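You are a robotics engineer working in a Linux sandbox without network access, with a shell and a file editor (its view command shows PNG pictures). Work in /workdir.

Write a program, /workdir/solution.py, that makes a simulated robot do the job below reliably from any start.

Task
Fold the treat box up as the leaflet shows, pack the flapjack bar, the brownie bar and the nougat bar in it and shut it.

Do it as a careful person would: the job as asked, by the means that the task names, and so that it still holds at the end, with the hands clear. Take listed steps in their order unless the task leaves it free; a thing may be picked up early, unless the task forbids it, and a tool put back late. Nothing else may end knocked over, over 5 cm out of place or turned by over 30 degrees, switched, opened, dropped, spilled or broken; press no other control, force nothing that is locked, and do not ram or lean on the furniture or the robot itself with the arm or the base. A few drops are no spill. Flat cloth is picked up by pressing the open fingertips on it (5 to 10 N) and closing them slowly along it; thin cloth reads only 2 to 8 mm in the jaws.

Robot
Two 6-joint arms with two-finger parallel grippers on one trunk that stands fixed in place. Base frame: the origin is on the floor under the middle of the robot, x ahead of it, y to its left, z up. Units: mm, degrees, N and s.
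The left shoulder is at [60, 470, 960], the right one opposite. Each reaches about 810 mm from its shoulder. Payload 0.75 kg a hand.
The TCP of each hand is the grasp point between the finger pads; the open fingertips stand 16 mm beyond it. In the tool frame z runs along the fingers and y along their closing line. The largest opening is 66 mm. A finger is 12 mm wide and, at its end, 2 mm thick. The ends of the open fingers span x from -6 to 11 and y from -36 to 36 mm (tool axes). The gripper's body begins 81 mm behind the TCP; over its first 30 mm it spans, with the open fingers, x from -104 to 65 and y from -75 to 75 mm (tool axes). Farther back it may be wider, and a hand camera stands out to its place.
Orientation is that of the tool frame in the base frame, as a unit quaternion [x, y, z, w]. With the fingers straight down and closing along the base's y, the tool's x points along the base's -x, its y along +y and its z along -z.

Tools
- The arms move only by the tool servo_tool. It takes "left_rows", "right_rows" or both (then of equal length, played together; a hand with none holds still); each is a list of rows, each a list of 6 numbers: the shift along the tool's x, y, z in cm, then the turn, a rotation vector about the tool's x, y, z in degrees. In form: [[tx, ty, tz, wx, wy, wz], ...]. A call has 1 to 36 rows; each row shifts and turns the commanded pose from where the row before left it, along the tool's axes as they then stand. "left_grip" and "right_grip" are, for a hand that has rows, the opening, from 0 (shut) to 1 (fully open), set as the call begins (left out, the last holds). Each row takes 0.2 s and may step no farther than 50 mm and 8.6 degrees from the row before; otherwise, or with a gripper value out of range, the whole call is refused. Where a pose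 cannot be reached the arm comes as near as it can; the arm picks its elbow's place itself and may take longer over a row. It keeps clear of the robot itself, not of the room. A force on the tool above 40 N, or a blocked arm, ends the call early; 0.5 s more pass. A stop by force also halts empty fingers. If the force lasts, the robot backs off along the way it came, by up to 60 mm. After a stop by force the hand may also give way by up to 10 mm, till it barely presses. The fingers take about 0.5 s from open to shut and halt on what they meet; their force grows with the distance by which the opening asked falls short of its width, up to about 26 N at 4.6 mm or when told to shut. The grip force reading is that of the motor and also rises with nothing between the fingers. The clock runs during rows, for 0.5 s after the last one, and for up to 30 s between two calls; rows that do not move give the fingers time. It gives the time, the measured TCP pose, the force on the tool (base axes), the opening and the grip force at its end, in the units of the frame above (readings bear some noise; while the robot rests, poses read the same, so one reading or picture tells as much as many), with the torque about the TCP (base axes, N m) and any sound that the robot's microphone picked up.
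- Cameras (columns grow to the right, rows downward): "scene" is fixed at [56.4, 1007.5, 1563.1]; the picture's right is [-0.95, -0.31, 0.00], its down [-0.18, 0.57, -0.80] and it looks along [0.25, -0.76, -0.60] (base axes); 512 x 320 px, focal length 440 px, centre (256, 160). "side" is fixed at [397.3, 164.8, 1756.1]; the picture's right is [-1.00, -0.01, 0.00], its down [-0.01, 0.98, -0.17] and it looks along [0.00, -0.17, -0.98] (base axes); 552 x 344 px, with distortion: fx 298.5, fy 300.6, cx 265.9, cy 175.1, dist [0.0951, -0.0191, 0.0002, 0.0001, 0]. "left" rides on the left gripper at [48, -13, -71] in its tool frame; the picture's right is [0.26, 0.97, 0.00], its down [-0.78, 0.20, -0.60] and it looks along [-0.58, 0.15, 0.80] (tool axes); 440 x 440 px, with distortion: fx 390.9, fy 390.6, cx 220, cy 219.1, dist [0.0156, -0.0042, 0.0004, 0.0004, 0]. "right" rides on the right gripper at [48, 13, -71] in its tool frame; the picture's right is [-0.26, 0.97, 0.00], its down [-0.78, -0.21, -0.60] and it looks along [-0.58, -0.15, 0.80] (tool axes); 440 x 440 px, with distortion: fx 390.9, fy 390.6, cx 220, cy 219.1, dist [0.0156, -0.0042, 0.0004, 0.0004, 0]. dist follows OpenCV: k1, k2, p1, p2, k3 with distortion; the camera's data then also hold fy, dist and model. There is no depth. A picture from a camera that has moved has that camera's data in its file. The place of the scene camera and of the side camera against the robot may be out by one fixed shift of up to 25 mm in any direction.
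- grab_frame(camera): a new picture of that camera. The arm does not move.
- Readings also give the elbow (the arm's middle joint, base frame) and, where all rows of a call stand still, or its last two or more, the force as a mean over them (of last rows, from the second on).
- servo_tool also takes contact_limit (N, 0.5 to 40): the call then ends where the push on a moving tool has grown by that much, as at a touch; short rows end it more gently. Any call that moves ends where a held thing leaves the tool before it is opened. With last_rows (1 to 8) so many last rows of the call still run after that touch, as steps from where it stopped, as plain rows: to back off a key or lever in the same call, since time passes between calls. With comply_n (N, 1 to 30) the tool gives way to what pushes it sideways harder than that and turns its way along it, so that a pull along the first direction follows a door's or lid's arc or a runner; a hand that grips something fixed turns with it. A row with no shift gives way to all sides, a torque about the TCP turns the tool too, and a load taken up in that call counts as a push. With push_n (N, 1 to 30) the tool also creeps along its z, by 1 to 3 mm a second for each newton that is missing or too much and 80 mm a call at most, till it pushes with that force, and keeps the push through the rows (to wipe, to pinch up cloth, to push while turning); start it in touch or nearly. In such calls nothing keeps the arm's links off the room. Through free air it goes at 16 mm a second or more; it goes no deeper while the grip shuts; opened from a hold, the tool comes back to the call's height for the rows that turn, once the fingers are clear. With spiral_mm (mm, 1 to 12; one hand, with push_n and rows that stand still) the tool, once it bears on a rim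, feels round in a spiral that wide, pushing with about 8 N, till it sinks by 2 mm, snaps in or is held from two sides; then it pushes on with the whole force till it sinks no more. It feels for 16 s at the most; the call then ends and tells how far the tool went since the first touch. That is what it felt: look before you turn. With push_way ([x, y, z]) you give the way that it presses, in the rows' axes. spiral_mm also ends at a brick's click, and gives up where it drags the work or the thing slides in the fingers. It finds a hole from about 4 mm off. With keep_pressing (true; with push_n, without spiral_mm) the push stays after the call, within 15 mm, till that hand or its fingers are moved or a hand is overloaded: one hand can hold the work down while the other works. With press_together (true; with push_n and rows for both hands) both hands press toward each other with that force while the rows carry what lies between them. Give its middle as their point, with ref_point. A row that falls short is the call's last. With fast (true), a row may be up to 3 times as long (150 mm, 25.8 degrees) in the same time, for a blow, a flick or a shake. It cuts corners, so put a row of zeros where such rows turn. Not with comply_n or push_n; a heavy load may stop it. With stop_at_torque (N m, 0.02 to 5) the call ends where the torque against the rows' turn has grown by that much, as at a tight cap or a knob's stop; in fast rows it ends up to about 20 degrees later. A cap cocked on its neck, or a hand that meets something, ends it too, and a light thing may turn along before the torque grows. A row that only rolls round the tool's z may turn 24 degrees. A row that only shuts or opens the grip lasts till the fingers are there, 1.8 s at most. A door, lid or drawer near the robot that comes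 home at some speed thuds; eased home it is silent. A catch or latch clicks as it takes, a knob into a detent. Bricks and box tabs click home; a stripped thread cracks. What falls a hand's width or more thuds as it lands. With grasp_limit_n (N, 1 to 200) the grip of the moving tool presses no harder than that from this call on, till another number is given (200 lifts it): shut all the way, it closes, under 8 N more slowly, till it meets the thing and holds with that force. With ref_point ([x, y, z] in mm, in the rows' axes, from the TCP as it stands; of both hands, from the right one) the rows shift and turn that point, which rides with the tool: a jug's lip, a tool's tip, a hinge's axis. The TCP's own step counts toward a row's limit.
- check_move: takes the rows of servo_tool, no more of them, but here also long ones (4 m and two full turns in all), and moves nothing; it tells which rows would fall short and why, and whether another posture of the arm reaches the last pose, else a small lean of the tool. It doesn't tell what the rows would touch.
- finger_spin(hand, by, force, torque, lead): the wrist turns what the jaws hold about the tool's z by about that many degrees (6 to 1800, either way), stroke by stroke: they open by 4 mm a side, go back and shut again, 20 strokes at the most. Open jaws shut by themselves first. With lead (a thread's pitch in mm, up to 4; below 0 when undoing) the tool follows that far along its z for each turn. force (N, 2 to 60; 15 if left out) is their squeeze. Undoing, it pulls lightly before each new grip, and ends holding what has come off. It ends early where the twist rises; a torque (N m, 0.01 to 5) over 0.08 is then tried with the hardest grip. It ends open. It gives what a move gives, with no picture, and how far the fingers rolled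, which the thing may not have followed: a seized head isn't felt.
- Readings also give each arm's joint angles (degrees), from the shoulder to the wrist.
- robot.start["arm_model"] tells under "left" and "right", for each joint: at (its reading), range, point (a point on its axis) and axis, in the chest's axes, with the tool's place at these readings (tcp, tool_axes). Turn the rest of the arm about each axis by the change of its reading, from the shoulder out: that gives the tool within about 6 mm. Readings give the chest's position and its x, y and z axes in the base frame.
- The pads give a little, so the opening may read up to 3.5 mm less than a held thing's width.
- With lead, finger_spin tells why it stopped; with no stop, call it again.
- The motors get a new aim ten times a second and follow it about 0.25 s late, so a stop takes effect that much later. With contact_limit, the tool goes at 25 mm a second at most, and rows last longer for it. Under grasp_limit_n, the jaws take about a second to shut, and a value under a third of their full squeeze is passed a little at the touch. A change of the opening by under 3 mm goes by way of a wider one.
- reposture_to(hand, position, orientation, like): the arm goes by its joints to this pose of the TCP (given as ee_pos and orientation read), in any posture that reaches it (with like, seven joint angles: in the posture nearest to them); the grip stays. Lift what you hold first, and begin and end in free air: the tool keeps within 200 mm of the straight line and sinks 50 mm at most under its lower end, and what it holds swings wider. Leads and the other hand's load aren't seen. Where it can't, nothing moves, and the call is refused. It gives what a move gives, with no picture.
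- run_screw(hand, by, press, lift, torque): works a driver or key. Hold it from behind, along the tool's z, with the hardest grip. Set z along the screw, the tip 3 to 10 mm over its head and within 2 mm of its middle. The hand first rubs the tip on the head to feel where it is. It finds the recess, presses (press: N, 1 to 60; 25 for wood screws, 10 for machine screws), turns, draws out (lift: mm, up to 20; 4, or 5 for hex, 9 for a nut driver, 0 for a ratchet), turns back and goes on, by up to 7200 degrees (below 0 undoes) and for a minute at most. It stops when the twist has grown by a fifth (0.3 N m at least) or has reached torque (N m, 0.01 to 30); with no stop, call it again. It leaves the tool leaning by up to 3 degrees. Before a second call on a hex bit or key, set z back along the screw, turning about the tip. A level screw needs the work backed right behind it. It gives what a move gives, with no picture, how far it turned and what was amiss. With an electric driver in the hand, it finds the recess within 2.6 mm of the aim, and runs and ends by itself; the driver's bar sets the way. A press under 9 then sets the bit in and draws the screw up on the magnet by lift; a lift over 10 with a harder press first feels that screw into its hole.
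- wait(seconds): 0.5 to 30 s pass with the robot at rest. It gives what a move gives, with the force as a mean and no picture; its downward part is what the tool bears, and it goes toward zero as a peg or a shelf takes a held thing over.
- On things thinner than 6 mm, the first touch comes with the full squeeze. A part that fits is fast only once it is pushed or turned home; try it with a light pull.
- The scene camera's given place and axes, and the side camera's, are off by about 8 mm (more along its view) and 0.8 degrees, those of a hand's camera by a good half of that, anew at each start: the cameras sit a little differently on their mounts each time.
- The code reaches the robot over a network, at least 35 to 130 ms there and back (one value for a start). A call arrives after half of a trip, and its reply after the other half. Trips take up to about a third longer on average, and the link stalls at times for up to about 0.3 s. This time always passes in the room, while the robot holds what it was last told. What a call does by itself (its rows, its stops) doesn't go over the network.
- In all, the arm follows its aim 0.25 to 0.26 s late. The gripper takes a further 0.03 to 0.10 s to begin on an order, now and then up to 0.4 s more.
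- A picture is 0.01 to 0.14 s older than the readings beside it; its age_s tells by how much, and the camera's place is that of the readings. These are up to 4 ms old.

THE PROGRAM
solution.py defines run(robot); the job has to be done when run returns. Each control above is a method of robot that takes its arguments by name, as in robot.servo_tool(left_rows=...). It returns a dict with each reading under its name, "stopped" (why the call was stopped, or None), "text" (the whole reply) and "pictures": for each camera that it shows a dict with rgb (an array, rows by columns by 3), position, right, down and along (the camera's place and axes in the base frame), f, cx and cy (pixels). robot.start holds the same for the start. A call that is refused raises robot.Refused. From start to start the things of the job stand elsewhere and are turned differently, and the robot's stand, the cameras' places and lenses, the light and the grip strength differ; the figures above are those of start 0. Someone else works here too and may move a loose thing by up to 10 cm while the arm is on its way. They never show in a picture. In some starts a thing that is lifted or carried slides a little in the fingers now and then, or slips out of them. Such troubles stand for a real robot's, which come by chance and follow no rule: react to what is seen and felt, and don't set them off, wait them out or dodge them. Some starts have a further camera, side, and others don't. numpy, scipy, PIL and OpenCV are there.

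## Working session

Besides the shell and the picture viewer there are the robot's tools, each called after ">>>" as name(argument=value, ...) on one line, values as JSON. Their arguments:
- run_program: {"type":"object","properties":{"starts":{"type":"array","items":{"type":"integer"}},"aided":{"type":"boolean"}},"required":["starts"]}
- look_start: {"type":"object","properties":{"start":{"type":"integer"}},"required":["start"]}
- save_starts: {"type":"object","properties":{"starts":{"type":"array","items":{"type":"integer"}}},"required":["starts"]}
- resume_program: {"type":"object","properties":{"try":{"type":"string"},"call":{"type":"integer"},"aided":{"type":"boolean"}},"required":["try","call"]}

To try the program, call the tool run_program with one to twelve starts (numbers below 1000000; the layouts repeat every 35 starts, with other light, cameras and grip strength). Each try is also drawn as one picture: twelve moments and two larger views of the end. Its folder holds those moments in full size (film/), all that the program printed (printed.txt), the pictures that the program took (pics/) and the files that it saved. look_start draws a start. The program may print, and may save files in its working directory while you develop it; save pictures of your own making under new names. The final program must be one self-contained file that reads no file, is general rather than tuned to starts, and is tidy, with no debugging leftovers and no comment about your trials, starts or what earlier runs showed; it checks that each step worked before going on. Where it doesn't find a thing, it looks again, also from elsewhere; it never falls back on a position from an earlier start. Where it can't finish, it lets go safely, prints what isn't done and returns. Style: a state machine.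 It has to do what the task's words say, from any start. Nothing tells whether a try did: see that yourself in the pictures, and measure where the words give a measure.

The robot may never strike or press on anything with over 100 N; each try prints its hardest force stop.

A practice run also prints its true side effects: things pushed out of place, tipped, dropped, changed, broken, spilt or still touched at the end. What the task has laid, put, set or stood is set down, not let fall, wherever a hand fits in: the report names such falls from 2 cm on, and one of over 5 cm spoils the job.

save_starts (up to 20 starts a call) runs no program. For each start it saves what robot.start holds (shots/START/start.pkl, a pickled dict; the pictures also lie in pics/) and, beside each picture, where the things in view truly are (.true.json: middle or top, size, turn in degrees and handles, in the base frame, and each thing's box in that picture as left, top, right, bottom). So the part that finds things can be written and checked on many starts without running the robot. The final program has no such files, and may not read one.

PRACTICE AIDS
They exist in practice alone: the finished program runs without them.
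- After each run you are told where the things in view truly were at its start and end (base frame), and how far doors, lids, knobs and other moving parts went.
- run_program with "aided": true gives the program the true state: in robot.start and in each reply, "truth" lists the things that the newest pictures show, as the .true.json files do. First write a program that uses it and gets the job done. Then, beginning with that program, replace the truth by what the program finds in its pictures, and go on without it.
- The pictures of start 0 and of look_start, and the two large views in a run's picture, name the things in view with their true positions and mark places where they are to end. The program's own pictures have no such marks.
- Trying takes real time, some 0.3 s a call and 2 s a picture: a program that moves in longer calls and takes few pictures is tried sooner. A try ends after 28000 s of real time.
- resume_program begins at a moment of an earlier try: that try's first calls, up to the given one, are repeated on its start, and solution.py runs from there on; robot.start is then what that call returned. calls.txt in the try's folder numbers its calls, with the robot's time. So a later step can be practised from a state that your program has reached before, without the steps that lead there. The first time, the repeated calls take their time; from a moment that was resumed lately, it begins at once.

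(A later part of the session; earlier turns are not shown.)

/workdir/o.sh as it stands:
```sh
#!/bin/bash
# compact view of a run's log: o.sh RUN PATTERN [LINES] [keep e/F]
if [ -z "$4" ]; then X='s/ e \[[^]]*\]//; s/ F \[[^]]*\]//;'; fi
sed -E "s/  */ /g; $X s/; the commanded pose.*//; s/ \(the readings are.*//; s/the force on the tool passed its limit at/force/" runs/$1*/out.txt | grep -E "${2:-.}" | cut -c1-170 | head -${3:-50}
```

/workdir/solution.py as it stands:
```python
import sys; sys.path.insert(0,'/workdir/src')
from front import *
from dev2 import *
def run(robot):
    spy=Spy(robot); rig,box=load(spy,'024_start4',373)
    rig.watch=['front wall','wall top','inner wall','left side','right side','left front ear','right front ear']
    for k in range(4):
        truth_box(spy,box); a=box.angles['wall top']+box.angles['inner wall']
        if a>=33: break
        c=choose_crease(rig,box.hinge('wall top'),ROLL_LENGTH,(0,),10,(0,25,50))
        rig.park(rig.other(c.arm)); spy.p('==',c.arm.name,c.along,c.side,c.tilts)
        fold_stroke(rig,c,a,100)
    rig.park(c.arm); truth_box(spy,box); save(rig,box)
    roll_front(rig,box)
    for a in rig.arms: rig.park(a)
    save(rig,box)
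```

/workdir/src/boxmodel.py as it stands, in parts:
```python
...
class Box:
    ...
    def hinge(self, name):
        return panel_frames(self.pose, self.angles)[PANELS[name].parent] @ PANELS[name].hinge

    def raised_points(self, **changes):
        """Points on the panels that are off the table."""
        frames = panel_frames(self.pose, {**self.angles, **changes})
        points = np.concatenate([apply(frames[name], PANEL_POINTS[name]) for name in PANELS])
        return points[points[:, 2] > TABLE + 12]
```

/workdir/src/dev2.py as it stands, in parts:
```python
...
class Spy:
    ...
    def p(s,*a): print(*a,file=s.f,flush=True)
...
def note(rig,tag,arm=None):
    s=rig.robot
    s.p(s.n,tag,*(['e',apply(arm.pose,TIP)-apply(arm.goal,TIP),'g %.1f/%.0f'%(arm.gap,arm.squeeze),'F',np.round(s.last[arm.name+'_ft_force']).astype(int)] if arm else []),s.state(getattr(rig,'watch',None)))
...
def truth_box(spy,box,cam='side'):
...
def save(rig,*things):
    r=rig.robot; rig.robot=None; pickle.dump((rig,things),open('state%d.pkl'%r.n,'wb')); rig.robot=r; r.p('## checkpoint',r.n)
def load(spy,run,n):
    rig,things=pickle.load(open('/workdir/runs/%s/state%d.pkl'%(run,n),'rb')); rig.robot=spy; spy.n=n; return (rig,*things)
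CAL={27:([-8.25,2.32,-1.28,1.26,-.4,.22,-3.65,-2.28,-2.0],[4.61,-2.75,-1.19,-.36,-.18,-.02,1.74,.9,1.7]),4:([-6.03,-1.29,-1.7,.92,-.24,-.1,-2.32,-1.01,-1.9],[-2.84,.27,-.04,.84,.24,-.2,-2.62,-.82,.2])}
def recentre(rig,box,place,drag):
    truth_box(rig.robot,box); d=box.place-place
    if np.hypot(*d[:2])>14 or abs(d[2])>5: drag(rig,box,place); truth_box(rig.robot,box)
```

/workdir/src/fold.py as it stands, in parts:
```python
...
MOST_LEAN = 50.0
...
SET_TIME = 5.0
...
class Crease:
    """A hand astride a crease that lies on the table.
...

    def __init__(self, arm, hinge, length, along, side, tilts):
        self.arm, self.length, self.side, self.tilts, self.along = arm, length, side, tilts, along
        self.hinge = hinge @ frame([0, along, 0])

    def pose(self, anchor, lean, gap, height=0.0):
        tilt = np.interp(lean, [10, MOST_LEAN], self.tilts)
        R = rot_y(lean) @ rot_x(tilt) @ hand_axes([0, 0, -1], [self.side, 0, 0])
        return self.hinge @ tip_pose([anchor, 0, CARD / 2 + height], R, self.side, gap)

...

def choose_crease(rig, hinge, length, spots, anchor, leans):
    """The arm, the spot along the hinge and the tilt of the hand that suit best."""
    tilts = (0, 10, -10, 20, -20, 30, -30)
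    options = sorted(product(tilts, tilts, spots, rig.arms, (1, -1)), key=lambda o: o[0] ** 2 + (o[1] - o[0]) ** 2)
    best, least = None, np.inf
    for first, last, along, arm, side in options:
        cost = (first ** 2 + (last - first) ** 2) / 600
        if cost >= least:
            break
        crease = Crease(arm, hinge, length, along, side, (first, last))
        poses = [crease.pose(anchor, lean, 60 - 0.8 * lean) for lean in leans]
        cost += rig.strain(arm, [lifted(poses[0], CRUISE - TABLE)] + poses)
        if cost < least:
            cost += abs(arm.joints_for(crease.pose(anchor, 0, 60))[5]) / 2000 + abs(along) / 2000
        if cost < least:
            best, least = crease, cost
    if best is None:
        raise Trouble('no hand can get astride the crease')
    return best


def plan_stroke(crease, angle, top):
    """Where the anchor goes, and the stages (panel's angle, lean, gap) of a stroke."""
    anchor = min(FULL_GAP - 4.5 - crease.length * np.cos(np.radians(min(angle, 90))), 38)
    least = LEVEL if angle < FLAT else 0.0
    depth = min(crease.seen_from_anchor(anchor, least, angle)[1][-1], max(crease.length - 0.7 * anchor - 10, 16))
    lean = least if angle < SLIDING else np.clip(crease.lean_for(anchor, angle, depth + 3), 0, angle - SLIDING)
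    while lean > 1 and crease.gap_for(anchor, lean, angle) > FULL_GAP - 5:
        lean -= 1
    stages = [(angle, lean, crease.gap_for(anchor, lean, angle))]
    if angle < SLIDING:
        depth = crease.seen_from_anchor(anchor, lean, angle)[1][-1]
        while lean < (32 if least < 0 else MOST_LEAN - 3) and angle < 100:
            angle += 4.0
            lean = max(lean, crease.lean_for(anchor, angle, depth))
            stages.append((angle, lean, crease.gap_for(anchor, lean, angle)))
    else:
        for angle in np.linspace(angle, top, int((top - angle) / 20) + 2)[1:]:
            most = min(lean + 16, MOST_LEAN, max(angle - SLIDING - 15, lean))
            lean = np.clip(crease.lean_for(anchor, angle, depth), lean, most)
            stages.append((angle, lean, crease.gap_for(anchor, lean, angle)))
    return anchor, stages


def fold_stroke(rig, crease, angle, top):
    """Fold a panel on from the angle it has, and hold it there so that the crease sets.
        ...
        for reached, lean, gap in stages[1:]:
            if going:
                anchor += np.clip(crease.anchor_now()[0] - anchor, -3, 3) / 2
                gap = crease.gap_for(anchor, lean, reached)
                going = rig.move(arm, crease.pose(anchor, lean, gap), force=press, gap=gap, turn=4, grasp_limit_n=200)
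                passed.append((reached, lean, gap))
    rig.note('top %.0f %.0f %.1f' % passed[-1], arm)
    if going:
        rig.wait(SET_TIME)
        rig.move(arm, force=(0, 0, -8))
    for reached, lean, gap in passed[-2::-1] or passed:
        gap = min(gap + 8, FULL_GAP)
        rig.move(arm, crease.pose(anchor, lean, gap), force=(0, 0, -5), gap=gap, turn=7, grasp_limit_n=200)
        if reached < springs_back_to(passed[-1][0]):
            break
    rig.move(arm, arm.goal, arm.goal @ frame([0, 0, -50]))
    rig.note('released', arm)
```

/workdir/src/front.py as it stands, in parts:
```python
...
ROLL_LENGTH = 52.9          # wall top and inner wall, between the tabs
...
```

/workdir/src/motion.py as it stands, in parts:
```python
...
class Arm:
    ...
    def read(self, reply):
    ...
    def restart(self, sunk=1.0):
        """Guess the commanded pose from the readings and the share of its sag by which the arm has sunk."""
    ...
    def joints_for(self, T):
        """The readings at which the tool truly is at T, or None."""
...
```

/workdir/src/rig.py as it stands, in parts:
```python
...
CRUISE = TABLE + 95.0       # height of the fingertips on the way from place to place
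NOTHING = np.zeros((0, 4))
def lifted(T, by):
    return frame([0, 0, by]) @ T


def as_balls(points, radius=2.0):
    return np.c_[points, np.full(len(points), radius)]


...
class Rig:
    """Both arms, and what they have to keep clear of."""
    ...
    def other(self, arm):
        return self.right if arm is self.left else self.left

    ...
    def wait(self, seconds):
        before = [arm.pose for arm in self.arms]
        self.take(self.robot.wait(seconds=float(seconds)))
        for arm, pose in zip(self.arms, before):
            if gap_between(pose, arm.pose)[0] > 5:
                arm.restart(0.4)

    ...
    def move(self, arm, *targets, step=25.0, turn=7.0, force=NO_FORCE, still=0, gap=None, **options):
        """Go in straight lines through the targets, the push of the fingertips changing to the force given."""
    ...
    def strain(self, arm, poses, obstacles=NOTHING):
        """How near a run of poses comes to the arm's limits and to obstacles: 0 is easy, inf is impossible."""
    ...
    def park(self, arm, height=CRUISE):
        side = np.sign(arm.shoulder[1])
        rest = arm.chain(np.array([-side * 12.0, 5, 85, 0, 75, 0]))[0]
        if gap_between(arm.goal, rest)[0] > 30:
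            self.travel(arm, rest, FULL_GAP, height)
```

View /workdir/runs/024_start4/film.png

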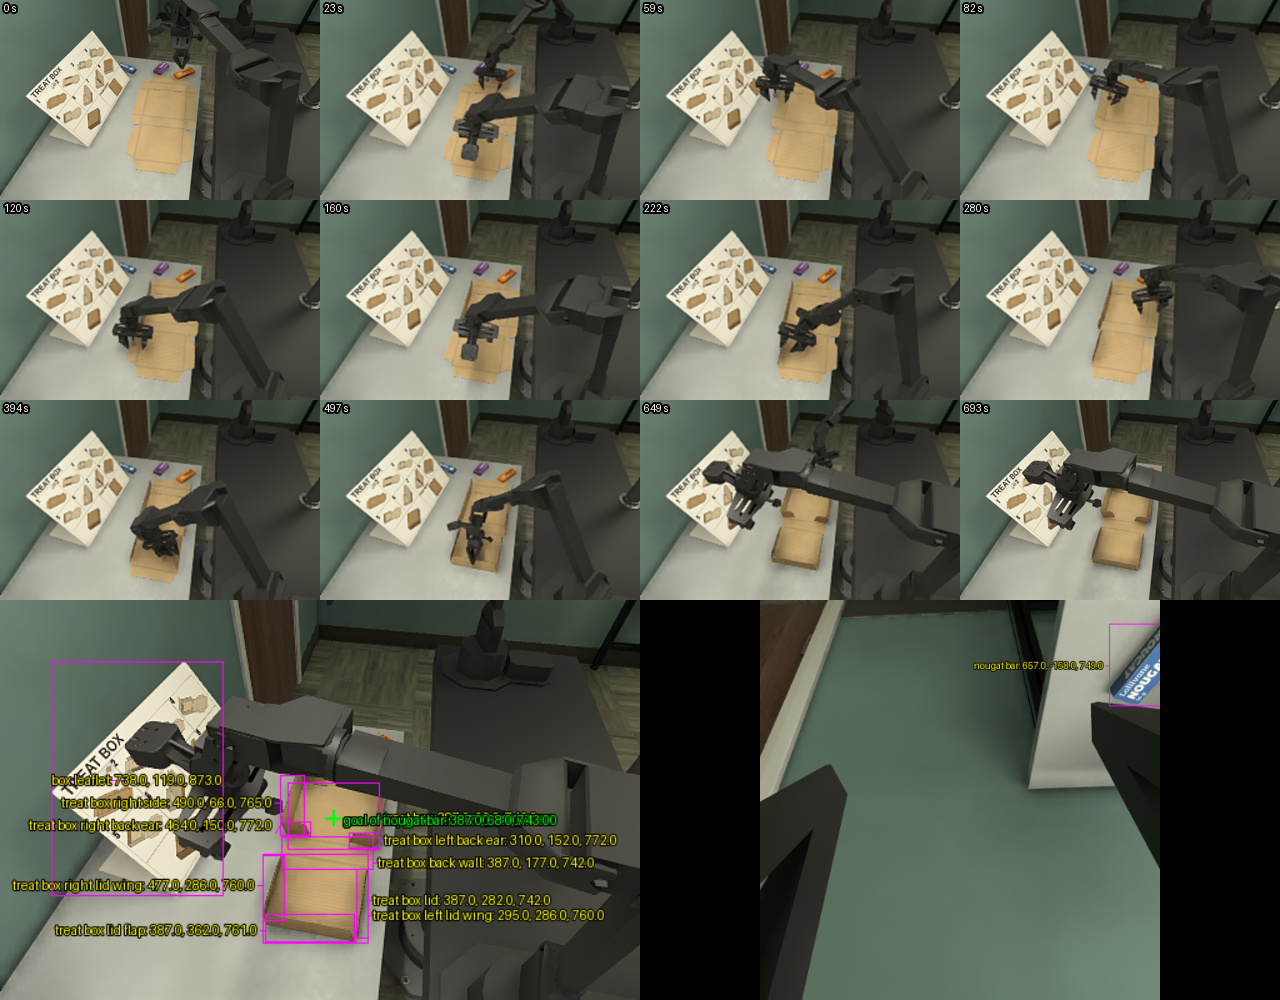

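```bash
cd /workdir; cat > t9.py <<'EOF'
import sys; sys.path.insert(0,'/workdir/src')
from front import *
from dev2 import *
for run,n in (('024_start4',373),('024_start27',410)):
    rig,(box,)=pickle.load(open('runs/%s/state%d.pkl'%(run,n),'rb'))
    print(box.place)
    for arm,side,tilt in product(rig.arms,(1,-1),(0,10,20,30,-10,-20,-30)):
        c=Crease(arm,box.hinge('wall top'),ROLL_LENGTH,0,side,(tilt,tilt))
        P=[lifted(c.pose(10,0,60),95)]+[c.pose(10,l,60-.8*l) for l in (-3,12,25,35,50)]
        s=[rig.strain(arm,[T]) for T in P]
        if np.isfinite(s).sum()>2: print(arm.name,side,tilt,np.round(s,1),arm.joints_for(P[1]))
EOF
python3 t9.py
```

```text
[388.4  65.3  -0.3]
left 1 0 [inf inf inf  0.  0.  0.] None
left 1 -10 [inf inf 0.8 0.  0.1 0.2] None
left 1 -20 [inf inf 0.1 0.  0.8 1.3] None
left 1 -30 [inf inf 0.  0.  0.7 inf] None
left -1 0 [inf inf inf 0.  0.2 0.3] None
left -1 10 [inf inf inf 0.7 0.3 1. ] None
left -1 -10 [inf inf 0.5 0.  0.1 0.2] None
left -1 -20 [inf inf 0.1 0.  0.8 1.4] None
left -1 -30 [inf inf 0.  0.  0.6 inf] None
right 1 0 [0.  0.  0.  0.7 inf inf] [46.9 44.3 81.3  5.2 53.  46.3]
right 1 10 [ 0.  0.  0. inf inf inf] [43.9 49.1 72.1 12.8 64.9 39.7]
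right 1 -10 [ 0.  0.  0.  0. inf inf] [50.3 40.8 88.9 -6.3 42.9 57.7]
right 1 -20 [0.  0.  0.  0.  0.6 inf] [ 54.   38.8  95.1 -23.7  35.6  75.7]
right 1 -30 [ 0.  0.  0.  0.  0. inf] [ 57.8  38.4  99.9 -46.4  33.3  99.7]
right -1 0 [0.  0.  0.  0.5 inf inf] [  47.5   43.6   82.8    5.2   52.2 -133.1]
right -1 10 [ 0.  0.  0. inf inf inf] [  44.4   48.1   74.    13.    64.  -140. ]
right -1 20 [0.  0.  0.6 inf inf inf] [  41.7   54.2   63.4   18.7   76.8 -143.7]
right -1 -10 [ 0.  0.  0.  0. inf inf] [  51.    40.3   90.1   -6.6   42.1 -121.3]
right -1 -20 [0.  0.  0.  0.  0.4 inf] [  54.7   38.7   96.1  -24.4   35.1 -102.8]
right -1 -30 [ 0.  0.  0.  0.  0. inf] [ 58.5  38.6 100.7 -47.4  33.1 -78.6]
[413.2  57.2   0.6]
left 1 -10 [inf inf inf 0.1 0.  0.1] None
left 1 -20 [inf inf inf 0.  0.3 0.9] None
left 1 -30 [inf inf 1.  0.  0.4 inf] None
left -1 0 [inf inf inf 0.9 0.1 0.9] None
left -1 -10 [inf inf inf 0.  0.  0.3] None
left -1 -20 [inf inf inf 0.  0.4 1. ] None
left -1 -30 [inf inf 0.9 0.  0.4 inf] None
right 1 0 [ 0.  0.  0. inf inf inf] [46.1 46.3 77.7  0.9 53.2 41.9]
right 1 10 [0.  0.  0.1 inf inf inf] [43.2 51.6 67.6  8.  65.9 36. ]
right 1 -10 [0.  0.  0.  0.1 inf inf] [49.3 42.4 86.1 -9.8 42.2 52.3]
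right 1 -20 [0.  0.  0.  0.  0.8 inf] [ 52.7  40.   93.  -26.4  33.9  69.4]
right 1 -30 [0.  0.  0.  0.  0.1 inf] [ 56.3  39.4  98.4 -49.8  30.3  93.9]
right -1 0 [ 0.  0.  0. inf inf inf] [  46.6   45.5   79.3    0.9   52.4 -137.6]
right -1 10 [ 0.  0.  0. inf inf inf] [  43.7   50.5   69.6    8.1   64.9 -143.7]
right -1 -10 [ 0.  0.  0.  0. inf inf] [  49.9   41.8   87.5  -10.    41.5 -126.8]
right -1 -20 [0.  0.  0.  0.  0.6 inf] [  53.4   39.8   94.1  -27.1   33.3 -109.1]
right -1 -30 [ 0.  0.  0.  0.  0. inf] [ 57.   39.4  99.2 -50.9  30.1 -84.2]
```

```bash
cd /workdir; python3 - <<'EOF'
import re
s=open('src/fold.py').read()
s=s.replace("""    def __init__(self, arm, hinge, length, along, side, tilts):
        self.arm, self.length, self.side, self.tilts, self.along = arm, length, side, tilts, along
""","""    def __init__(self, arm, hinge, length, along, side, tilts, most_lean=MOST_LEAN):
        self.arm, self.length, self.side, self.tilts, self.along, self.most_lean = arm, length, side, tilts, along, most_lean
""")
s=s.replace("np.interp(lean, [10, MOST_LEAN], self.tilts)","np.interp(lean, [10, self.most_lean], self.tilts)")
s=s.replace("Crease(arm, hinge, length, along, side, (first, last))","Crease(arm, hinge, length, along, side, (first, last), leans[-1])")
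s=s.replace("else MOST_LEAN - 3)","else crease.most_lean - 3)").replace("min(lean + 16, MOST_LEAN,","min(lean + 16, crease.most_lean,")
open('src/fold.py','w').write(s)
s=open('solution.py').read().replace("(0,25,50)","(0,18,36)")
open('solution.py','w').write(s)
EOF
```

```text
(no output)
```

>>> resume_program(try="024_start4", call=373, aided=true)

```text
start 4: the program ran to its end; ended at 851 s after 94 calls; force stops 0; side effects: none; picture: runs/026_start4/film.png
truly, at the start (base frame, mm): treat box middle [401.0, 48.0, 741.0], turned 4.0 degrees; flapjack bar middle [337.0, -173.0, 752.0], turned 42.0 degrees; treat box inside top [401.0, 50.0, 743.0], turned 4.0 degrees; brownie bar middle [468.0, -188.0, 752.0], turned 67.0 degrees; nougat bar middle [657.0, -158.0, 749.0], turned 159.0 degrees; treat box left side middle [280.0, 40.0, 741.0], turned to 0.0 degrees (shut 90.0, open 0.0); treat box left back ear middle [273.0, 150.0, 741.0], turned to 0.0 degrees (shut 90.0, open 0.0); treat box back wall middle [394.0, 159.0, 741.0], turned to 0.0 degrees (shut 90.0, open 0.0); treat box inner wall middle [412.0, -116.0, 741.0], turned to -0.0 degrees (shut 90.0, open 0.0); treat box front wall middle [408.0, -62.0, 742.0], turned to 0.0 degrees (shut 90.0, open 0.0); treat box left front ear middle [288.0, -72.0, 741.0], turned to -0.0 degrees (shut 90.0, open 0.0); treat box wall top middle [410.0, -90.0, 742.0], turned to -0.0 degrees (shut 90.0, open 0.0); treat box left lid wing middle [276.0, 260.0, 741.0], turned to 0.0 degrees (shut 90.0, open 0.0); treat box lid middle [386.0, 264.0, 741.0], turned to 0.0 degrees (shut 90.0, open 0.0); treat box right side middle [521.0, 56.0, 741.0], turned to -0.0 degrees (shut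 90.0, open 0.0); treat box right back ear middle [514.0, 166.0, 741.0], turned to 0.0 degrees (shut 90.0, open 0.0)
truly, at the end (base frame, mm): treat box middle [328.0, 98.0, 742.0], turned 13.0 degrees; flapjack bar middle [313.0, -134.0, 754.0], turned 63.0 degrees; treat box inside top [328.0, 99.0, 743.0], turned 13.0 degrees; brownie bar middle [468.0, -187.0, 750.0], turned 68.0 degrees; nougat bar middle [657.0, -158.0, 749.0], turned 159.0 degrees; treat box right lid wing middle [366.0, 332.0, 760.0], turned to 95.2 degrees (shut 90.0, open 0.0); thumb screw middle [525.0, 565.0, 763.0], turned 90.0 degrees; treat box right back ear middle [384.0, 197.0, 772.0], turned to 88.3 degrees (shut 90.0, open 0.0); treat box lid flap middle [261.0, 386.0, 761.0], turned to 93.2 degrees (shut 90.0, open 0.0); treat box lid middle [279.0, 308.0, 742.0], turned to -0.0 degrees (shut 90.0, open 0.0); treat box right side middle [428.0, 121.0, 765.0], turned to 74.6 degrees (shut 90.0, open 0.0); treat box back wall middle [303.0, 206.0, 742.0], turned to 0.0 degrees (shut 90.0, open 0.0); parts pad middle [465.0, 640.0, 750.0], turned -90.0 degrees; camera cover middle [493.0, 670.0, 755.0], turned -90.0 degrees; box leaflet middle [738.0, 119.0, 873.0], turned -96.0 degrees; treat box left lid wing middle [189.0, 291.0, 760.0], turned to 91.9 degrees (shut 90.0, open 0.0)
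truly, parts that move: treat box left side turns from 90 (shut) to 0 (open) degrees: 0 at the start, 0 to 92 on the way, 82.7 at the end; treat box left back ear turns from 90 (shut) to 0 (open) degrees: 0 at the start, 0 to 85.2 on the way, 84.7 at the end; treat box back wall turns from 90 (shut) to 0 (open) degrees: 0 at the start, 0 to 0.2 on the way, 0 at the end; treat box inner wall turns from 90 (shut) to 0 (open) degrees: -0 at the start, -0.6 to 22.2 on the way, 2.2 at the end; treat box front wall turns from 90 (shut) to 0 (open) degrees: 0 at the start, -0.3 to 0 on the way, -0.1 at the end; treat box left front ear turns from 90 (shut) to 0 (open) degrees: -0 at the start, -0 to 99.1 on the way, 87.1 at the end; treat box wall top turns from 90 (shut) to 0 (open) degrees: -0 at the start, -0.1 to 18 on the way, 0.8 at the end; treat box left lid wing turns from 90 (shut) to 0 (open) degrees: 0 at the start, 0 to 92.1 on the way, 91.9 at the end
```

```bash
cd /workdir; ./o.sh 026 "." 60 1
```

```text
== right 0 -1 (-20, -30)
382 shut 61.6 lean -2.0 e [ 3.5 -5.8 -0.8] g 55.4/12 F [ -4 -10 28] [387, 64] -1 L=75 R=75 LF=87 RF=93 F=-0 T=0 I=-0
383 top 44 35 57.9 e [ 7.7 -1.2 -4.5] g 48.2/0 F [ 6 4 20] [369, 72] 6 L=87 R=75 LF=99 RF=92 F=-0 T=0 I=0
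388 released e [-0.5 1.3 0. ] g 66.0/0 F [ 4 7 -4] [361, 77] 7 L=83 R=75 LF=87 RF=92 F=-0 T=-0 I=0
== right 0 -1 (-10, -20)
398 shut 61.5 lean -2.2 e [ 1.2 -9. -0.6] g 53.5/10 F [ -7 -12 30] [362, 74] 6 L=83 R=75 LF=87 RF=92 F=-0 T=0 I=0
399 top 44 35 57.9 e [ 8.4 -3.5 -3.5] g 48.5/0 F [ 1 -7 21] [361, 77] 7 L=92 R=75 LF=98 RF=92 F=-0 T=1 I=-1
404 released e [-0.3 0.9 -0.2] g 65.7/0 F [ 5 7 -3] [350, 83] 6 L=84 R=75 LF=87 RF=92 F=-0 T=-0 I=0
== right 0 -1 (-10, -20)
414 shut 61.6 lean -2.3 e [ 1.6 -6.3 -0.9] g 54.5/16 F [ -5 -11 26] [351, 81] 6 L=84 R=75 LF=87 RF=92 F=-0 T=0 I=-0
415 top 44 35 57.9 e [10.8 -3.6 -4.1] g 48.8/0 F [ 4 0 18] [342, 86] 10 L=92 R=75 LF=89 RF=92 F=-0 T=0 I=0
420 released e [1.7 0.2 1.1] g 66.0/0 F [ 4 8 -3] [334, 91] 11 L=84 R=75 LF=87 RF=92 F=-0 T=0 I=0
== right 0 1 (-10, -20)
427 shut 61.5 lean -2.2 e [ 1.5 -7.1 -0.6] g 54.5/16 F [-5 -9 31] [336, 89] 11 L=84 R=75 LF=87 RF=92 F=-0 T=0 I=-0
428 top 44 35 57.9 e [ 5.8 -4.5 -3.5] g 50.2/2 F [ -3 -10 24] [333, 94] 13 L=85 R=75 LF=89 RF=92 F=-0 T=18 I=22
433 released e [ 1.2 -0.5 0.4] g 66.0/0 F [ 4 7 -4] [328, 99] 13 L=83 R=75 LF=87 RF=92 F=-0 T=1 I=2
## checkpoint 436
444 sweep e [-2.6 -1.4 -2. ] g 41.9/0 F [-2 -2 3] [328, 97] 13 L=83 R=75 LF=87 RF=92 F=-0 T=1 I=2
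445 sweep e [-0.6 -1.2 -0.9] g 41.9/0 F [-6 -5 2] [328, 97] 13 L=83 R=75 LF=87 RF=92 F=-0 T=1 I=2
446 sweep e [-0.1 -1.2 0.5] g 41.9/0 F [ 0 0 -5] [328, 97] 13 L=83 R=75 LF=87 RF=92 F=-0 T=1 I=2
447 sweep e [-0.1 0. -0. ] g 41.9/0 F [ 0 0 -4] [328, 97] 13 L=83 R=75 LF=87 RF=92 F=-0 T=1 I=2
448 sweep e [-0.3 -1.3 -0.3] g 41.9/0 F [ 0 -1 -5] [328, 97] 13 L=83 R=75 LF=87 RF=92 F=-0 T=1 I=2
449 sweep e [-0. -1. -1.7] g 41.9/0 F [-4 -6 2] [328, 97] 13 L=83 R=75 LF=87 RF=92 F=-0 T=1 I=2
450 sweep e [ 0.1 -1.2 -0.6] g 41.9/0 F [-6 -6 2] [328, 97] 13 L=83 R=75 LF=87 RF=92 F=-0 T=1 I=2
451 sweep e [-0.3 -1.2 -0.6] g 41.9/0 F [-6 -6 2] [329, 97] 13 L=83 R=75 LF=87 RF=92 F=-0 T=1 I=2
452 sweep e [-0.8 -1.2 -0.2] g 41.9/0 F [-6 -7 2] [329, 97] 13 L=83 R=75 LF=87 RF=92 F=-0 T=1 I=2
453 sweep e [-0.2 -0.9 -0.2] g 41.9/0 F [-6 -8 1] [329, 97] 13 L=83 R=75 LF=87 RF=92 F=-0 T=1 I=2
455 pinch 39.3 e [-0.6 -1.8 -0.9] g 38.9/0 F [-5 -8 2] [329, 97] 13 L=83 R=75 LF=87 RF=92 F=-0 T=1 I=2
456 pinch 34.1 e [-0.8 -0.4 0.2] g 34.0/0 F [-6 -9 2] [329, 97] 13 L=83 R=75 LF=87 RF=92 F=-0 T=1 I=2
457 pinch 27.3 e [-0.8 -0.5 0.3] g 27.1/0 F [-6 -9 1] [329, 97] 13 L=83 R=75 LF=87 RF=92 F=-0 T=1 I=2
458 pinch 20.2 e [ 0.4 -1.2 1.1] g 20.1/0 F [ -7 -11 1] [329, 97] 13 L=83 R=75 LF=87 RF=92 F=-0 T=1 I=2
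459 pinch 14.1 e [ 0. -0.5 0.3] g 13.9/0 F [ -7 -12 2] [329, 97] 13 L=83 R=75 LF=87 RF=92 F=-0 T=1 I=2
460 pinch 8.0 e [ 0.2 -0.7 0.5] g 0.0/26 F [ -8 -12 2] [329, 97] 13 L=83 R=75 LF=87 RF=92 F=-0 T=1 I=2
461 held e [ 0.3 -0.3 0.6] g 0.0/26 F [ -6 -11 1] [329, 97] 13 L=83 R=75 LF=87 RF=92 F=-0 T=1 I=2
463 opened e [0.5 0.1 0.8] g 30.0/0 F [ 2 4 -1] [329, 97] 13 L=83 R=75 LF=87 RF=92 F=-0 T=1 I=2
465 front released e [-0.7 -0.3 -0.2] g 30.0/0 F [ 2 1 -4] [328, 98] 13 L=83 R=75 LF=87 RF=92 F=-0 T=1 I=2
## checkpoint 467
```

```bash
cd /workdir; python3 - <<'EOF'
s=open('src/fold.py').read()
s=s.replace("def choose_crease(rig, hinge, length, spots, anchor, leans):","def choose_crease(rig, hinge, length, spots, anchor, leans, obstacles=NOTHING):")
s=s.replace("[lifted(poses[0], CRUISE - TABLE)] + poses)","[lifted(poses[0], CRUISE - TABLE)] + poses, obstacles)")
s=s.replace("""        rig.wait(SET_TIME)
        rig.move(arm, force=(0, 0, -8))""","""        rig.wait(SET_TIME)
        rig.note('held', arm)
        rig.move(arm, force=(0, 0, -8))""")
open('src/fold.py','w').write(s)
EOF
cat > solution.py <<'EOF'
import sys; sys.path.insert(0,'/workdir/src')
from front import *
from dev2 import *
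def run(robot):
    spy=Spy(robot); rig,box=load(spy,'024_start4',373)
    rig.watch=['front wall','wall top','inner wall','left side','right side','left front ear','right front ear']
    for k in range(3):
        truth_box(spy,box); a=box.angles['wall top']+box.angles['inner wall']
        if a>=33: break
        c=choose_crease(rig,box.hinge('wall top'),ROLL_LENGTH,(0,),10,(0,18,36),as_balls(box.raised_points(**{'wall top':0,'inner wall':0})))
        rig.park(rig.other(c.arm)); spy.p('==',c.arm.name,c.along,c.side,c.tilts)
        fold_stroke(rig,c,a,100)
        save(rig,box)
    rig.park(c.arm); truth_box(spy,box); save(rig,box)
EOF
grep "==" runs/024_*/out.txt | cut -c1-80 | head -40
```

```text
runs/024_start27/out.txt:== right side left -60 -1 (10, 10)
runs/024_start27/out.txt:== right side left -60 -1 (10, 10)
runs/024_start27/out.txt:== right side left -60 -1 (0, 0)
runs/024_start27/out.txt:== right lid wing left 30 -1 (0, 0)
runs/024_start27/out.txt:== right lid wing left 30 -1 (0, 0)
runs/024_start27/out.txt:== right lid wing left 30 -1 (0, 0)
runs/024_start27/out.txt:== right lid wing left 30 -1 (0, 0)
runs/024_start27/out.txt:== left side left 60 1 (0, -10)
runs/024_start27/out.txt:== left side left 60 1 (0, -10)
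runs/024_start27/out.txt:== left side left 60 1 (-10, -20)
runs/024_start27/out.txt:== left lid wing left 0 1 (0, 0)
runs/024_start27/out.txt:== left lid wing left 0 1 (0, 0)
runs/024_start27/out.txt:== left lid wing left 0 1 (0, 0)
runs/024_start27/out.txt:== lid flap left 0 -1 (0, 0)
runs/024_start27/out.txt:== lid flap left 0 -1 (0, 0)
runs/024_start27/out.txt:== lid flap left 0 -1 (0, 0)
runs/024_start4/out.txt:== right side left -60 -1 (0, 0)
runs/024_start4/out.txt:== right side left -60 -1 (0, 0)
runs/024_start4/out.txt:== right side left -60 -1 (0, 0)
runs/024_start4/out.txt:== right lid wing left 0 -1 (-10, -10)
runs/024_start4/out.txt:== right lid wing left 0 -1 (-10, -10)
runs/024_start4/out.txt:== right lid wing left 0 -1 (-10, -10)
runs/024_start4/out.txt:== right lid wing left 0 -1 (-10, -10)
runs/024_start4/out.txt:== left side left 60 1 (0, 0)
runs/024_start4/out.txt:== left side left 60 1 (0, 0)
runs/024_start4/out.txt:== left side left 60 1 (0, 0)
runs/024_start4/out.txt:== left lid wing left 0 1 (0, 0)
runs/024_start4/out.txt:== left lid wing left 0 1 (0, 0)
runs/024_start4/out.txt:== left lid wing left 0 1 (0, 0)
runs/024_start4/out.txt:== lid flap left 0 -1 (0, 0)
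runs/024_start4/out.txt:== lid flap left 0 -1 (0, 0)
runs/024_start4/out.txt:== lid flap left 0 -1 (0, 0)
```

>>> resume_program(try="024_start4", call=373, aided=true)

```text
start 4: the program ran to its end; ended at 780 s after 51 calls; force stops 0; side effects: none; picture: runs/027_start4/film.png
truly, at the start (base frame, mm): treat box middle [401.0, 48.0, 741.0], turned 4.0 degrees; flapjack bar middle [337.0, -173.0, 752.0], turned 42.0 degrees; treat box inside top [401.0, 50.0, 743.0], turned 4.0 degrees; brownie bar middle [468.0, -188.0, 752.0], turned 67.0 degrees; nougat bar middle [657.0, -158.0, 749.0], turned 159.0 degrees; treat box left side middle [280.0, 40.0, 741.0], turned to 0.0 degrees (shut 90.0, open 0.0); treat box left back ear middle [273.0, 150.0, 741.0], turned to 0.0 degrees (shut 90.0, open 0.0); treat box back wall middle [394.0, 159.0, 741.0], turned to 0.0 degrees (shut 90.0, open 0.0); treat box inner wall middle [412.0, -116.0, 741.0], turned to -0.0 degrees (shut 90.0, open 0.0); treat box front wall middle [408.0, -62.0, 742.0], turned to 0.0 degrees (shut 90.0, open 0.0); treat box left front ear middle [288.0, -72.0, 741.0], turned to -0.0 degrees (shut 90.0, open 0.0); treat box wall top middle [410.0, -90.0, 742.0], turned to -0.0 degrees (shut 90.0, open 0.0); treat box left lid wing middle [276.0, 260.0, 741.0], turned to 0.0 degrees (shut 90.0, open 0.0); treat box lid middle [386.0, 264.0, 741.0], turned to 0.0 degrees (shut 90.0, open 0.0); treat box right side middle [521.0, 56.0, 741.0], turned to -0.0 degrees (shut 90.0, open 0.0); treat box right back ear middle [514.0, 166.0, 741.0], turned to 0.0 degrees (shut 90.0, open 0.0)
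truly, at the end (base frame, mm): treat box middle [344.0, 95.0, 742.0], turned 12.0 degrees; flapjack bar middle [321.0, -134.0, 754.0], turned 57.0 degrees; treat box inside top [344.0, 96.0, 743.0], turned 12.0 degrees; brownie bar middle [468.0, -187.0, 750.0], turned 68.0 degrees; nougat bar middle [657.0, -158.0, 749.0], turned 159.0 degrees; treat box right lid wing middle [388.0, 328.0, 760.0], turned to 95.3 degrees (shut 90.0, open 0.0); treat box right back ear middle [402.0, 192.0, 772.0], turned to 88.5 degrees (shut 90.0, open 0.0); treat box lid flap middle [284.0, 385.0, 761.0], turned to 93.3 degrees (shut 90.0, open 0.0); treat box lid middle [300.0, 306.0, 741.0], turned to 0.0 degrees (shut 90.0, open 0.0); treat box right side middle [445.0, 116.0, 765.0], turned to 74.6 degrees (shut 90.0, open 0.0); treat box back wall middle [322.0, 203.0, 742.0], turned to 0.0 degrees (shut 90.0, open 0.0); parts pad middle [465.0, 640.0, 750.0], turned -90.0 degrees; treat box left lid wing middle [210.0, 291.0, 760.0], turned to 92.0 degrees (shut 90.0, open 0.0); camera cover middle [493.0, 670.0, 755.0], turned -90.0 degrees; box leaflet middle [738.0, 119.0, 873.0], turned -96.0 degrees; treat box left back ear middle [256.0, 164.0, 768.0], turned to 84.9 degrees (shut 90.0, open 0.0)
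truly, parts that move: treat box left side turns from 90 (shut) to 0 (open) degrees: 0 at the start, 0 to 92 on the way, 83.5 at the end; treat box left back ear turns from 90 (shut) to 0 (open) degrees: 0 at the start, 0 to 85.2 on the way, 84.9 at the end; treat box back wall turns from 90 (shut) to 0 (open) degrees: 0 at the start, -0.1 to 0.1 on the way, 0 at the end; treat box inner wall turns from 90 (shut) to 0 (open) degrees: -0 at the start, -0.6 to 1.8 on the way, 1.7 at the end; treat box front wall turns from 90 (shut) to 0 (open) degrees: 0 at the start, -1.5 to 0 on the way, -0.4 at the end; treat box left front ear turns from 90 (shut) to 0 (open) degrees: -0 at the start, -0 to 90.4 on the way, 87.2 at the end; treat box wall top turns from 90 (shut) to 0 (open) degrees: -0 at the start, -0 to 1.5 on the way, 1.5 at the end; treat box left lid wing turns from 90 (shut) to 0 (open) degrees: 0 at the start, 0 to 92.1 on the way, 92 at the end
```

```bash
cd /workdir; ./o.sh 027 "." 60 1
```

```text
== right 0 -1 (-10, -20)
383 shut 61.6 lean -2.2 e [ 0.6 -6.2 -1. ] g 54.1/13 F [ -7 -12 26] [387, 65] 0 L=75 R=75 LF=87 RF=93 F=-0 T=1 I=-1
384 top 44 35 57.9 e [ 7. -3. -4.1] g 48.8/0 F [ 1 -5 20] [382, 71] 3 L=81 R=75 LF=90 RF=93 F=-0 T=0 I=0
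385 held e [ 7.5 -2.6 -3.8] g 48.5/0 F [ 0 -5 20] [382, 71] 3 L=81 R=75 LF=90 RF=93 F=-0 T=0 I=0
389 released e [-0.4 0.1 -0.6] g 65.7/0 F [ 6 6 -4] [374, 76] 3 L=81 R=75 LF=87 RF=92 F=-0 T=1 I=1
## checkpoint 389
== right 0 -1 (-10, -20)
399 shut 61.3 lean -2.0 e [ 1.1 -6.2 -0.9] g 57.4/11 F [-4 -9 27] [374, 73] 3 L=81 R=75 LF=87 RF=92 F=-0 T=0 I=1
400 top 46 35 57.4 e [11. -3.9 -4.4] g 48.8/0 F [ 2 -5 20] [367, 80] 7 L=92 R=75 LF=88 RF=92 F=-0 T=0 I=0
401 held e [11. -3.7 -4.3] g 48.8/0 F [ 3 -3 20] [367, 80] 7 L=92 R=75 LF=88 RF=92 F=-0 T=0 I=0
405 released e [-0.3 1. -0.8] g 66.0/0 F [ 4 7 -3] [358, 87] 8 L=84 R=75 LF=87 RF=92 F=-0 T=2 I=2
## checkpoint 405
== right 0 -1 (-10, -20)
414 shut 61.2 lean -2.0 e [ 4.1 -7.5 -0.4] g 55.4/11 F [-5 -9 27] [360, 84] 7 L=84 R=75 LF=87 RF=92 F=-0 T=1 I=1
415 top 47 35 57.3 e [12.5 -4.4 -4.2] g 48.5/0 F [ 1 -6 21] [353, 89] 11 L=92 R=75 LF=89 RF=92 F=-0 T=0 I=0
416 held e [12.5 -4.1 -4. ] g 48.5/0 F [ 2 -4 20] [353, 89] 11 L=92 R=75 LF=89 RF=92 F=-0 T=0 I=0
420 released e [3.1 0.6 0.7] g 65.7/0 F [ 5 6 -3] [344, 95] 12 L=84 R=75 LF=87 RF=92 F=-0 T=2 I=2
## checkpoint 420
## checkpoint 424
```

```bash
cd /workdir; cat > solution.py <<'EOF'
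import sys; sys.path.insert(0,'/workdir/src')
from front import *
from dev2 import *
def run(robot):
    spy=Spy(robot); rig=Rig(spy); box=Box(); truth_box(spy,box,None)
    s=27 if box.place[0]>440 else 4
    for a,c in zip(rig.arms,CAL[s]): a.errors[:9]=c; a.restart()
    for a in rig.arms: rig.park(a)
    P=np.array([385,80,0.]) if s==4 else np.array([410,62,0.])
    rig.watch=['front wall','wall top','inner wall']
    for k in range(4):
        recentre(rig,box,P,drag_box); a=box.angles['wall top']+box.angles['inner wall']
        save(rig,box)
        if a>=33: break
        c=choose_crease(rig,box.hinge('wall top'),ROLL_LENGTH,(0,),10,(0,18,36))
        rig.park(rig.other(c.arm)); spy.p('==',c.arm.name,c.along,c.side,c.tilts)
        fold_stroke(rig,c,a,100)
        rig.park(c.arm)
EOF
```

```text
(no output)
```

>>> run_program(starts=[4,27], aided=true)

```text
start 4: the program ran to its end; ended at 208 s after 99 calls; force stops 0; side effects: none; picture: runs/028_start4/film.png
truly, at the start (base frame, mm): treat box middle [401.0, 48.0, 741.0], turned 4.0 degrees; flapjack bar middle [337.0, -173.0, 752.0], turned 42.0 degrees; treat box inside top [401.0, 50.0, 743.0], turned 4.0 degrees; brownie bar middle [468.0, -188.0, 752.0], turned 67.0 degrees; nougat bar middle [657.0, -158.0, 749.0], turned 159.0 degrees; treat box left side middle [280.0, 40.0, 741.0], turned to 0.0 degrees (shut 90.0, open 0.0); treat box left back ear middle [273.0, 150.0, 741.0], turned to 0.0 degrees (shut 90.0, open 0.0); treat box back wall middle [394.0, 159.0, 741.0], turned to 0.0 degrees (shut 90.0, open 0.0); treat box inner wall middle [412.0, -116.0, 741.0], turned to -0.0 degrees (shut 90.0, open 0.0); treat box front wall middle [408.0, -62.0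, 742.0], turned to 0.0 degrees (shut 90.0, open 0.0); treat box left front ear middle [288.0, -72.0, 741.0], turned to -0.0 degrees (shut 90.0, open 0.0); treat box wall top middle [410.0, -90.0, 742.0], turned to -0.0 degrees (shut 90.0, open 0.0); treat box left lid wing middle [276.0, 260.0, 741.0], turned to 0.0 degrees (shut 90.0, open 0.0); treat box lid middle [386.0, 264.0, 741.0], turned to 0.0 degrees (shut 90.0, open 0.0); treat box right side middle [521.0, 56.0, 741.0], turned to -0.0 degrees (shut 90.0, open 0.0); treat box right back ear middle [514.0, 166.0, 741.0], turned to 0.0 degrees (shut 90.0, open 0.0)
truly, at the end (base frame, mm): treat box middle [385.0, 89.0, 742.0], turned 0.0 degrees; flapjack bar middle [339.0, -132.0, 756.0], turned 116.0 degrees; treat box inside top [385.0, 91.0, 744.0], turned 0.0 degrees; brownie bar middle [468.0, -187.0, 750.0], turned 68.0 degrees; nougat bar middle [657.0, -158.0, 749.0], turned 159.0 degrees; treat box right lid wing middle [495.0, 309.0, 742.0], turned to 0.2 degrees (shut 90.0, open 0.0); treat box lid flap middle [384.0, 406.0, 742.0], turned to 0.2 degrees (shut 90.0, open 0.0); treat box lid middle [384.0, 305.0, 742.0], turned to 0.1 degrees (shut 90.0, open 0.0); thumb screw middle [465.0, 565.0, 763.0], turned 90.0 degrees; thumb screw middle [525.0, 565.0, 763.0], turned 90.0 degrees; treat box right back ear middle [505.0, 200.0, 742.0], turned to 0.1 degrees (shut 90.0, open 0.0); treat box back wall middle [385.0, 200.0, 742.0], turned to -0.0 degrees (shut 90.0, open 0.0); treat box left lid wing middle [274.0, 308.0, 742.0], turned to 0.2 degrees (shut 90.0, open 0.0); parts pad middle [465.0, 640.0, 750.0], turned -90.0 degrees; camera cover middle [493.0, 670.0, 755.0], turned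 -90.0 degrees; box leaflet middle [738.0, 119.0, 873.0], turned -96.0 degrees
truly, parts that move: treat box left side turns from 90 (shut) to 0 (open) degrees: 0 at the start, 0 to 0.1 on the way, 0 at the end; treat box left back ear turns from 90 (shut) to 0 (open) degrees: 0 at the start, 0 to 0.1 on the way, 0.1 at the end; treat box back wall turns from 90 (shut) to 0 (open) degrees: 0 at the start, -0.1 to 0.1 on the way, -0 at the end; treat box inner wall turns from 90 (shut) to 0 (open) degrees: -0 at the start, -4 to 15 on the way, -3.2 at the end; treat box front wall turns from 90 (shut) to 0 (open) degrees: 0 at the start, -1.9 to 0 on the way, -1.8 at the end; treat box left front ear turns from 90 (shut) to 0 (open) degrees: -0 at the start, -0 to 0.1 on the way, 0.1 at the end; treat box wall top turns from 90 (shut) to 0 (open) degrees: -0 at the start, -0 to 38.2 on the way, 10.1 at the end; treat box left lid wing turns from 90 (shut) to 0 (open) degrees: 0 at the start, 0 to 0.2 on the way, 0.2 at the end

start 27: the program ran to its end; ended at 185 s after 86 calls; force stops 0; side effects: none; picture: runs/028_start27/film.png
truly, at the start (base frame, mm): treat box middle [447.0, 51.0, 741.0], turned 0.0 degrees; flapjack bar middle [320.0, -190.0, 750.0], turned -71.0 degrees; treat box inside top [447.0, 52.0, 743.0], turned 0.0 degrees; brownie bar middle [450.0, -221.0, 750.0], turned -124.0 degrees; nougat bar middle [565.0, -273.0, 749.0], turned -108.0 degrees; treat box left side middle [326.0, 51.0, 741.0], turned to 0.0 degrees (shut 90.0, open 0.0); treat box left front ear middle [325.0, -61.0, 741.0], turned to -0.0 degrees (shut 90.0, open 0.0); treat box front wall middle [446.0, -60.0, 741.0], turned to -0.0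 degrees (shut 90.0, open 0.0); treat box wall top middle [446.0, -88.0, 741.0], turned to -0.0 degrees (shut 90.0, open 0.0); treat box left back ear middle [327.0, 161.0, 741.0], turned to 0.0 degrees (shut 90.0, open 0.0); treat box inner wall middle [446.0, -114.0, 741.0], turned to 0.0 degrees (shut 90.0, open 0.0); treat box back wall middle [447.0, 161.0, 741.0], turned to -0.0 degrees (shut 90.0, open 0.0); treat box right side middle [567.0, 50.0, 741.0], turned to 0.0 degrees (shut 90.0, open 0.0); treat box right front ear middle [566.0, -63.0, 741.0], turned to -0.0 degrees (shut 90.0, open 0.0); treat box left lid wing middle [337.0, 271.0, 741.0], turned to 0.0 degrees (shut 90.0, open 0.0); treat box right back ear middle [568.0, 160.0, 741.0], turned to 0.0 degrees (shut 90.0, open 0.0)
truly, at the end (base frame, mm): treat box middle [416.0, 71.0, 742.0], turned -2.0 degrees; flapjack bar middle [320.0, -190.0, 750.0], turned -71.0 degrees; treat box inside top [416.0, 73.0, 743.0], turned -2.0 degrees; brownie bar middle [450.0, -221.0, 750.0], turned -124.0 degrees; nougat bar middle [565.0, -273.0, 749.0], turned -108.0 degrees; thumb screw middle [465.0, 465.0, 763.0], turned 90.0 degrees; thumb screw middle [525.0, 465.0, 763.0], turned 90.0 degrees; treat box lid flap middle [428.0, 388.0, 742.0], turned to 0.2 degrees (shut 90.0, open 0.0); treat box right lid wing middle [535.0, 286.0, 742.0], turned to 0.1 degrees (shut 90.0, open 0.0); treat box lid middle [424.0, 287.0, 741.0], turned to 0.0 degrees (shut 90.0, open 0.0); parts pad middle [465.0, 540.0, 750.0], turned -90.0 degrees; camera cover middle [493.0, 570.0, 755.0], turned -90.0 degrees; face plate middle [390.0, 570.0, 761.0], turned -90.0 degrees; treat box left lid wing middle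 [314.0, 295.0, 742.0], turned to 0.2 degrees (shut 90.0, open 0.0); treat box back wall middle [420.0, 182.0, 741.0], turned to 0.0 degrees (shut 90.0, open 0.0); treat box right back ear middle [540.0, 176.0, 742.0], turned to 0.0 degrees (shut 90.0, open 0.0)
truly, parts that move: treat box left side turns from 90 (shut) to 0 (open) degrees: 0 at the start, 0 to 0.3 on the way, 0.3 at the end; treat box left front ear turns from 90 (shut) to 0 (open) degrees: -0 at the start, -0 to 0.3 on the way, 0.3 at the end; treat box front wall turns from 90 (shut) to 0 (open) degrees: -0 at the start, -0.2 to -0 on the way, -0 at the end; treat box wall top turns from 90 (shut) to 0 (open) degrees: -0 at the start, -0 to 39.4 on the way, 18.5 at the end; treat box left back ear turns from 90 (shut) to 0 (open) degrees: 0 at the start, 0 to 0 on the way, 0 at the end; treat box inner wall turns from 90 (shut) to 0 (open) degrees: 0 at the start, -0.1 to 29.8 on the way, 13.2 at the end; treat box back wall turns from 90 (shut) to 0 (open) degrees: -0 at the start, -0.1 to -0 on the way, 0 at the end; treat box right side turns from 90 (shut) to 0 (open) degrees: 0 at the start, 0 to 0.1 on the way, 0.1 at the end
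```

```bash
cd /workdir; ./o.sh 028 "." 70 1
```

```text
12 dragged [415, 58] -1 F=0 T=0 I=-0
## checkpoint 13
== right 0 -1 (-20, -30)
25 shut 61.5 lean -2.3 e [ 1.6 -6.5 -0.8] g 54.7/12 F [-4 -7 22] [416, 56] -1 F=-0 T=1 I=-0
26 top 44 35 57.9 e [ 1.4 -6.8 -2.8] g 52.4/5 F [ -7 -12 24] [416, 56] -1 F=-0 T=23 I=20
27 held e [ 1.4 -6.3 -2.9] g 52.4/6 F [ -5 -10 23] [416, 56] -1 F=-0 T=23 I=20
31 released e [ 0.8 -1.2 1.7] g 66.1/0 F [ 5 6 -4] [415, 65] -1 F=-0 T=8 I=6
## checkpoint 34
== right 0 -1 (-20, -30)
43 shut 61.5 lean -2.2 e [-1.9 -5.9 -1. ] g 55.1/13 F [ -6 -10 26] [416, 61] -1 F=-0 T=8 I=7
44 top 44 35 57.9 e [-1.4 -5.1 -3.2] g 51.1/1 F [ -6 -13 24] [416, 61] -1 F=-0 T=31 I=29
45 held e [-1.2 -5.1 -3.2] g 50.9/1 F [ -4 -11 24] [416, 61] -1 F=-0 T=31 I=29
49 released e [-3.2 -1.1 -0.6] g 66.1/0 F [ 5 7 -4] [415, 68] -1 F=-0 T=13 I=12
## checkpoint 52
== right 0 -1 (-20, -30)
61 shut 61.5 lean -2.3 e [ 0.3 -3.4 -1. ] g 53.5/12 F [-4 -6 25] [416, 63] -1 F=-0 T=13 I=12
62 top 44 35 57.9 e [ 1.2 0.5 -4.1] g 48.1/0 F [-3 -9 22] [417, 66] -1 F=-0 T=14 I=13
63 held e [ 1.2 0.9 -4.2] g 47.9/0 F [-2 -5 20] [417, 66] -1 F=-0 T=14 I=13
67 released e [-2.5 0.8 0.4] g 65.5/0 F [ 4 7 -4] [415, 70] -2 F=-0 T=14 I=13
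## checkpoint 70
== right 0 -1 (-20, -30)
78 shut 61.5 lean -2.3 e [ 0.5 -4.5 -0.9] g 52.6/7 F [-6 -8 27] [416, 65] -2 F=-0 T=14 I=13
79 top 44 35 57.9 e [ 0.7 -3.1 -3.9] g 48.1/0 F [ -7 -14 25] [416, 65] -2 F=-0 T=39 I=30
80 held e [ 0.5 -2.8 -3.8] g 48.1/0 F [ -5 -11 25] [416, 65] -2 F=-0 T=39 I=30
84 released e [ 0.3 -1.1 -0.1] g 65.7/0 F [ 5 9 -4] [416, 71] -2 F=-0 T=18 I=13
12 dragged [392, 74] 2 F=0 T=0 I=-0
## checkpoint 13
== right 0 -1 (-20, -30)
25 shut 61.6 lean -2.3 e [ 2.5 -6.8 -0.5] g 52.8/9 F [-3 -7 29] [392, 73] 1 F=-0 T=0 I=-0
26 top 44 35 57.9 e [ 2.4 -6.4 -3. ] g 51.2/4 F [ -6 -13 26] [393, 74] 1 F=-0 T=26 I=15
27 held e [ 2.4 -6. -3. ] g 51.2/4 F [ -5 -12 25] [393, 74] 1 F=-0 T=26 I=15
31 released e [-1. 1.2 0.3] g 65.7/0 F [ 5 7 -4] [391, 80] 1 F=-0 T=6 I=-3
## checkpoint 34
== right 0 -1 (-20, -30)
43 shut 61.6 lean -2.1 e [ 0. -6.2 -0.8] g 55.1/12 F [-5 -7 30] [392, 78] 1 F=-1 T=6 I=-3
44 top 44 35 57.9 e [ 0.7 -5.1 -2.4] g 52.1/9 F [ -7 -14 27] [392, 79] 1 F=-0 T=29 I=13
45 held e [ 0.9 -4.8 -2.3] g 52.1/8 F [ -6 -12 27] [392, 80] 1 F=-0 T=29 I=13
49 released e [-1.5 2.5 -0.4] g 66.0/0 F [ 4 7 -3] [390, 85] 1 F=-0 T=8 I=-3
## checkpoint 52
== right 0 -1 (-20, -30)
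61 shut 61.6 lean -2.1 e [-0.8 -7.2 -0.6] g 54.5/14 F [ -6 -10 31] [391, 82] 1 F=-0 T=8 I=-3
62 top 44 35 57.9 e [ 0.2 -6.1 -2.6] g 52.1/9 F [ -6 -14 27] [392, 84] 1 F=-0 T=32 I=13
63 held e [ 0.3 -5.6 -2.6] g 52.1/8 F [ -7 -14 27] [392, 84] 1 F=-0 T=33 I=13
67 released e [-0.2 -0.4 0.2] g 65.3/0 F [ 4 7 -3] [391, 93] 2 F=-1 T=8 I=-4
79 dragged [385, 80] 0 F=-0 T=10 I=-2
## checkpoint 80
== right 0 -1 (-20, -30)
91 shut 61.3 lean 0.0 e [-0.1 -0.2 -1.7] g 64.0/7 F [-4 -8 22] [386, 80] 0 F=-0 T=10 I=-3
92 top 48 35 57.4 e [-0.5 1.4 -0.4] g 59.4/8 F [ -5 -10 24] [386, 80] 0 F=-0 T=38 I=13
93 held e [-0.3 1.4 -0.5] g 59.1/8 F [-4 -8 25] [386, 80] 0 F=-0 T=38 I=13
97 released e [-0.2 0.8 0.4] g 66.0/0 F [ 5 7 -4] [385, 89] 0 F=-2 T=10 I=-3
```

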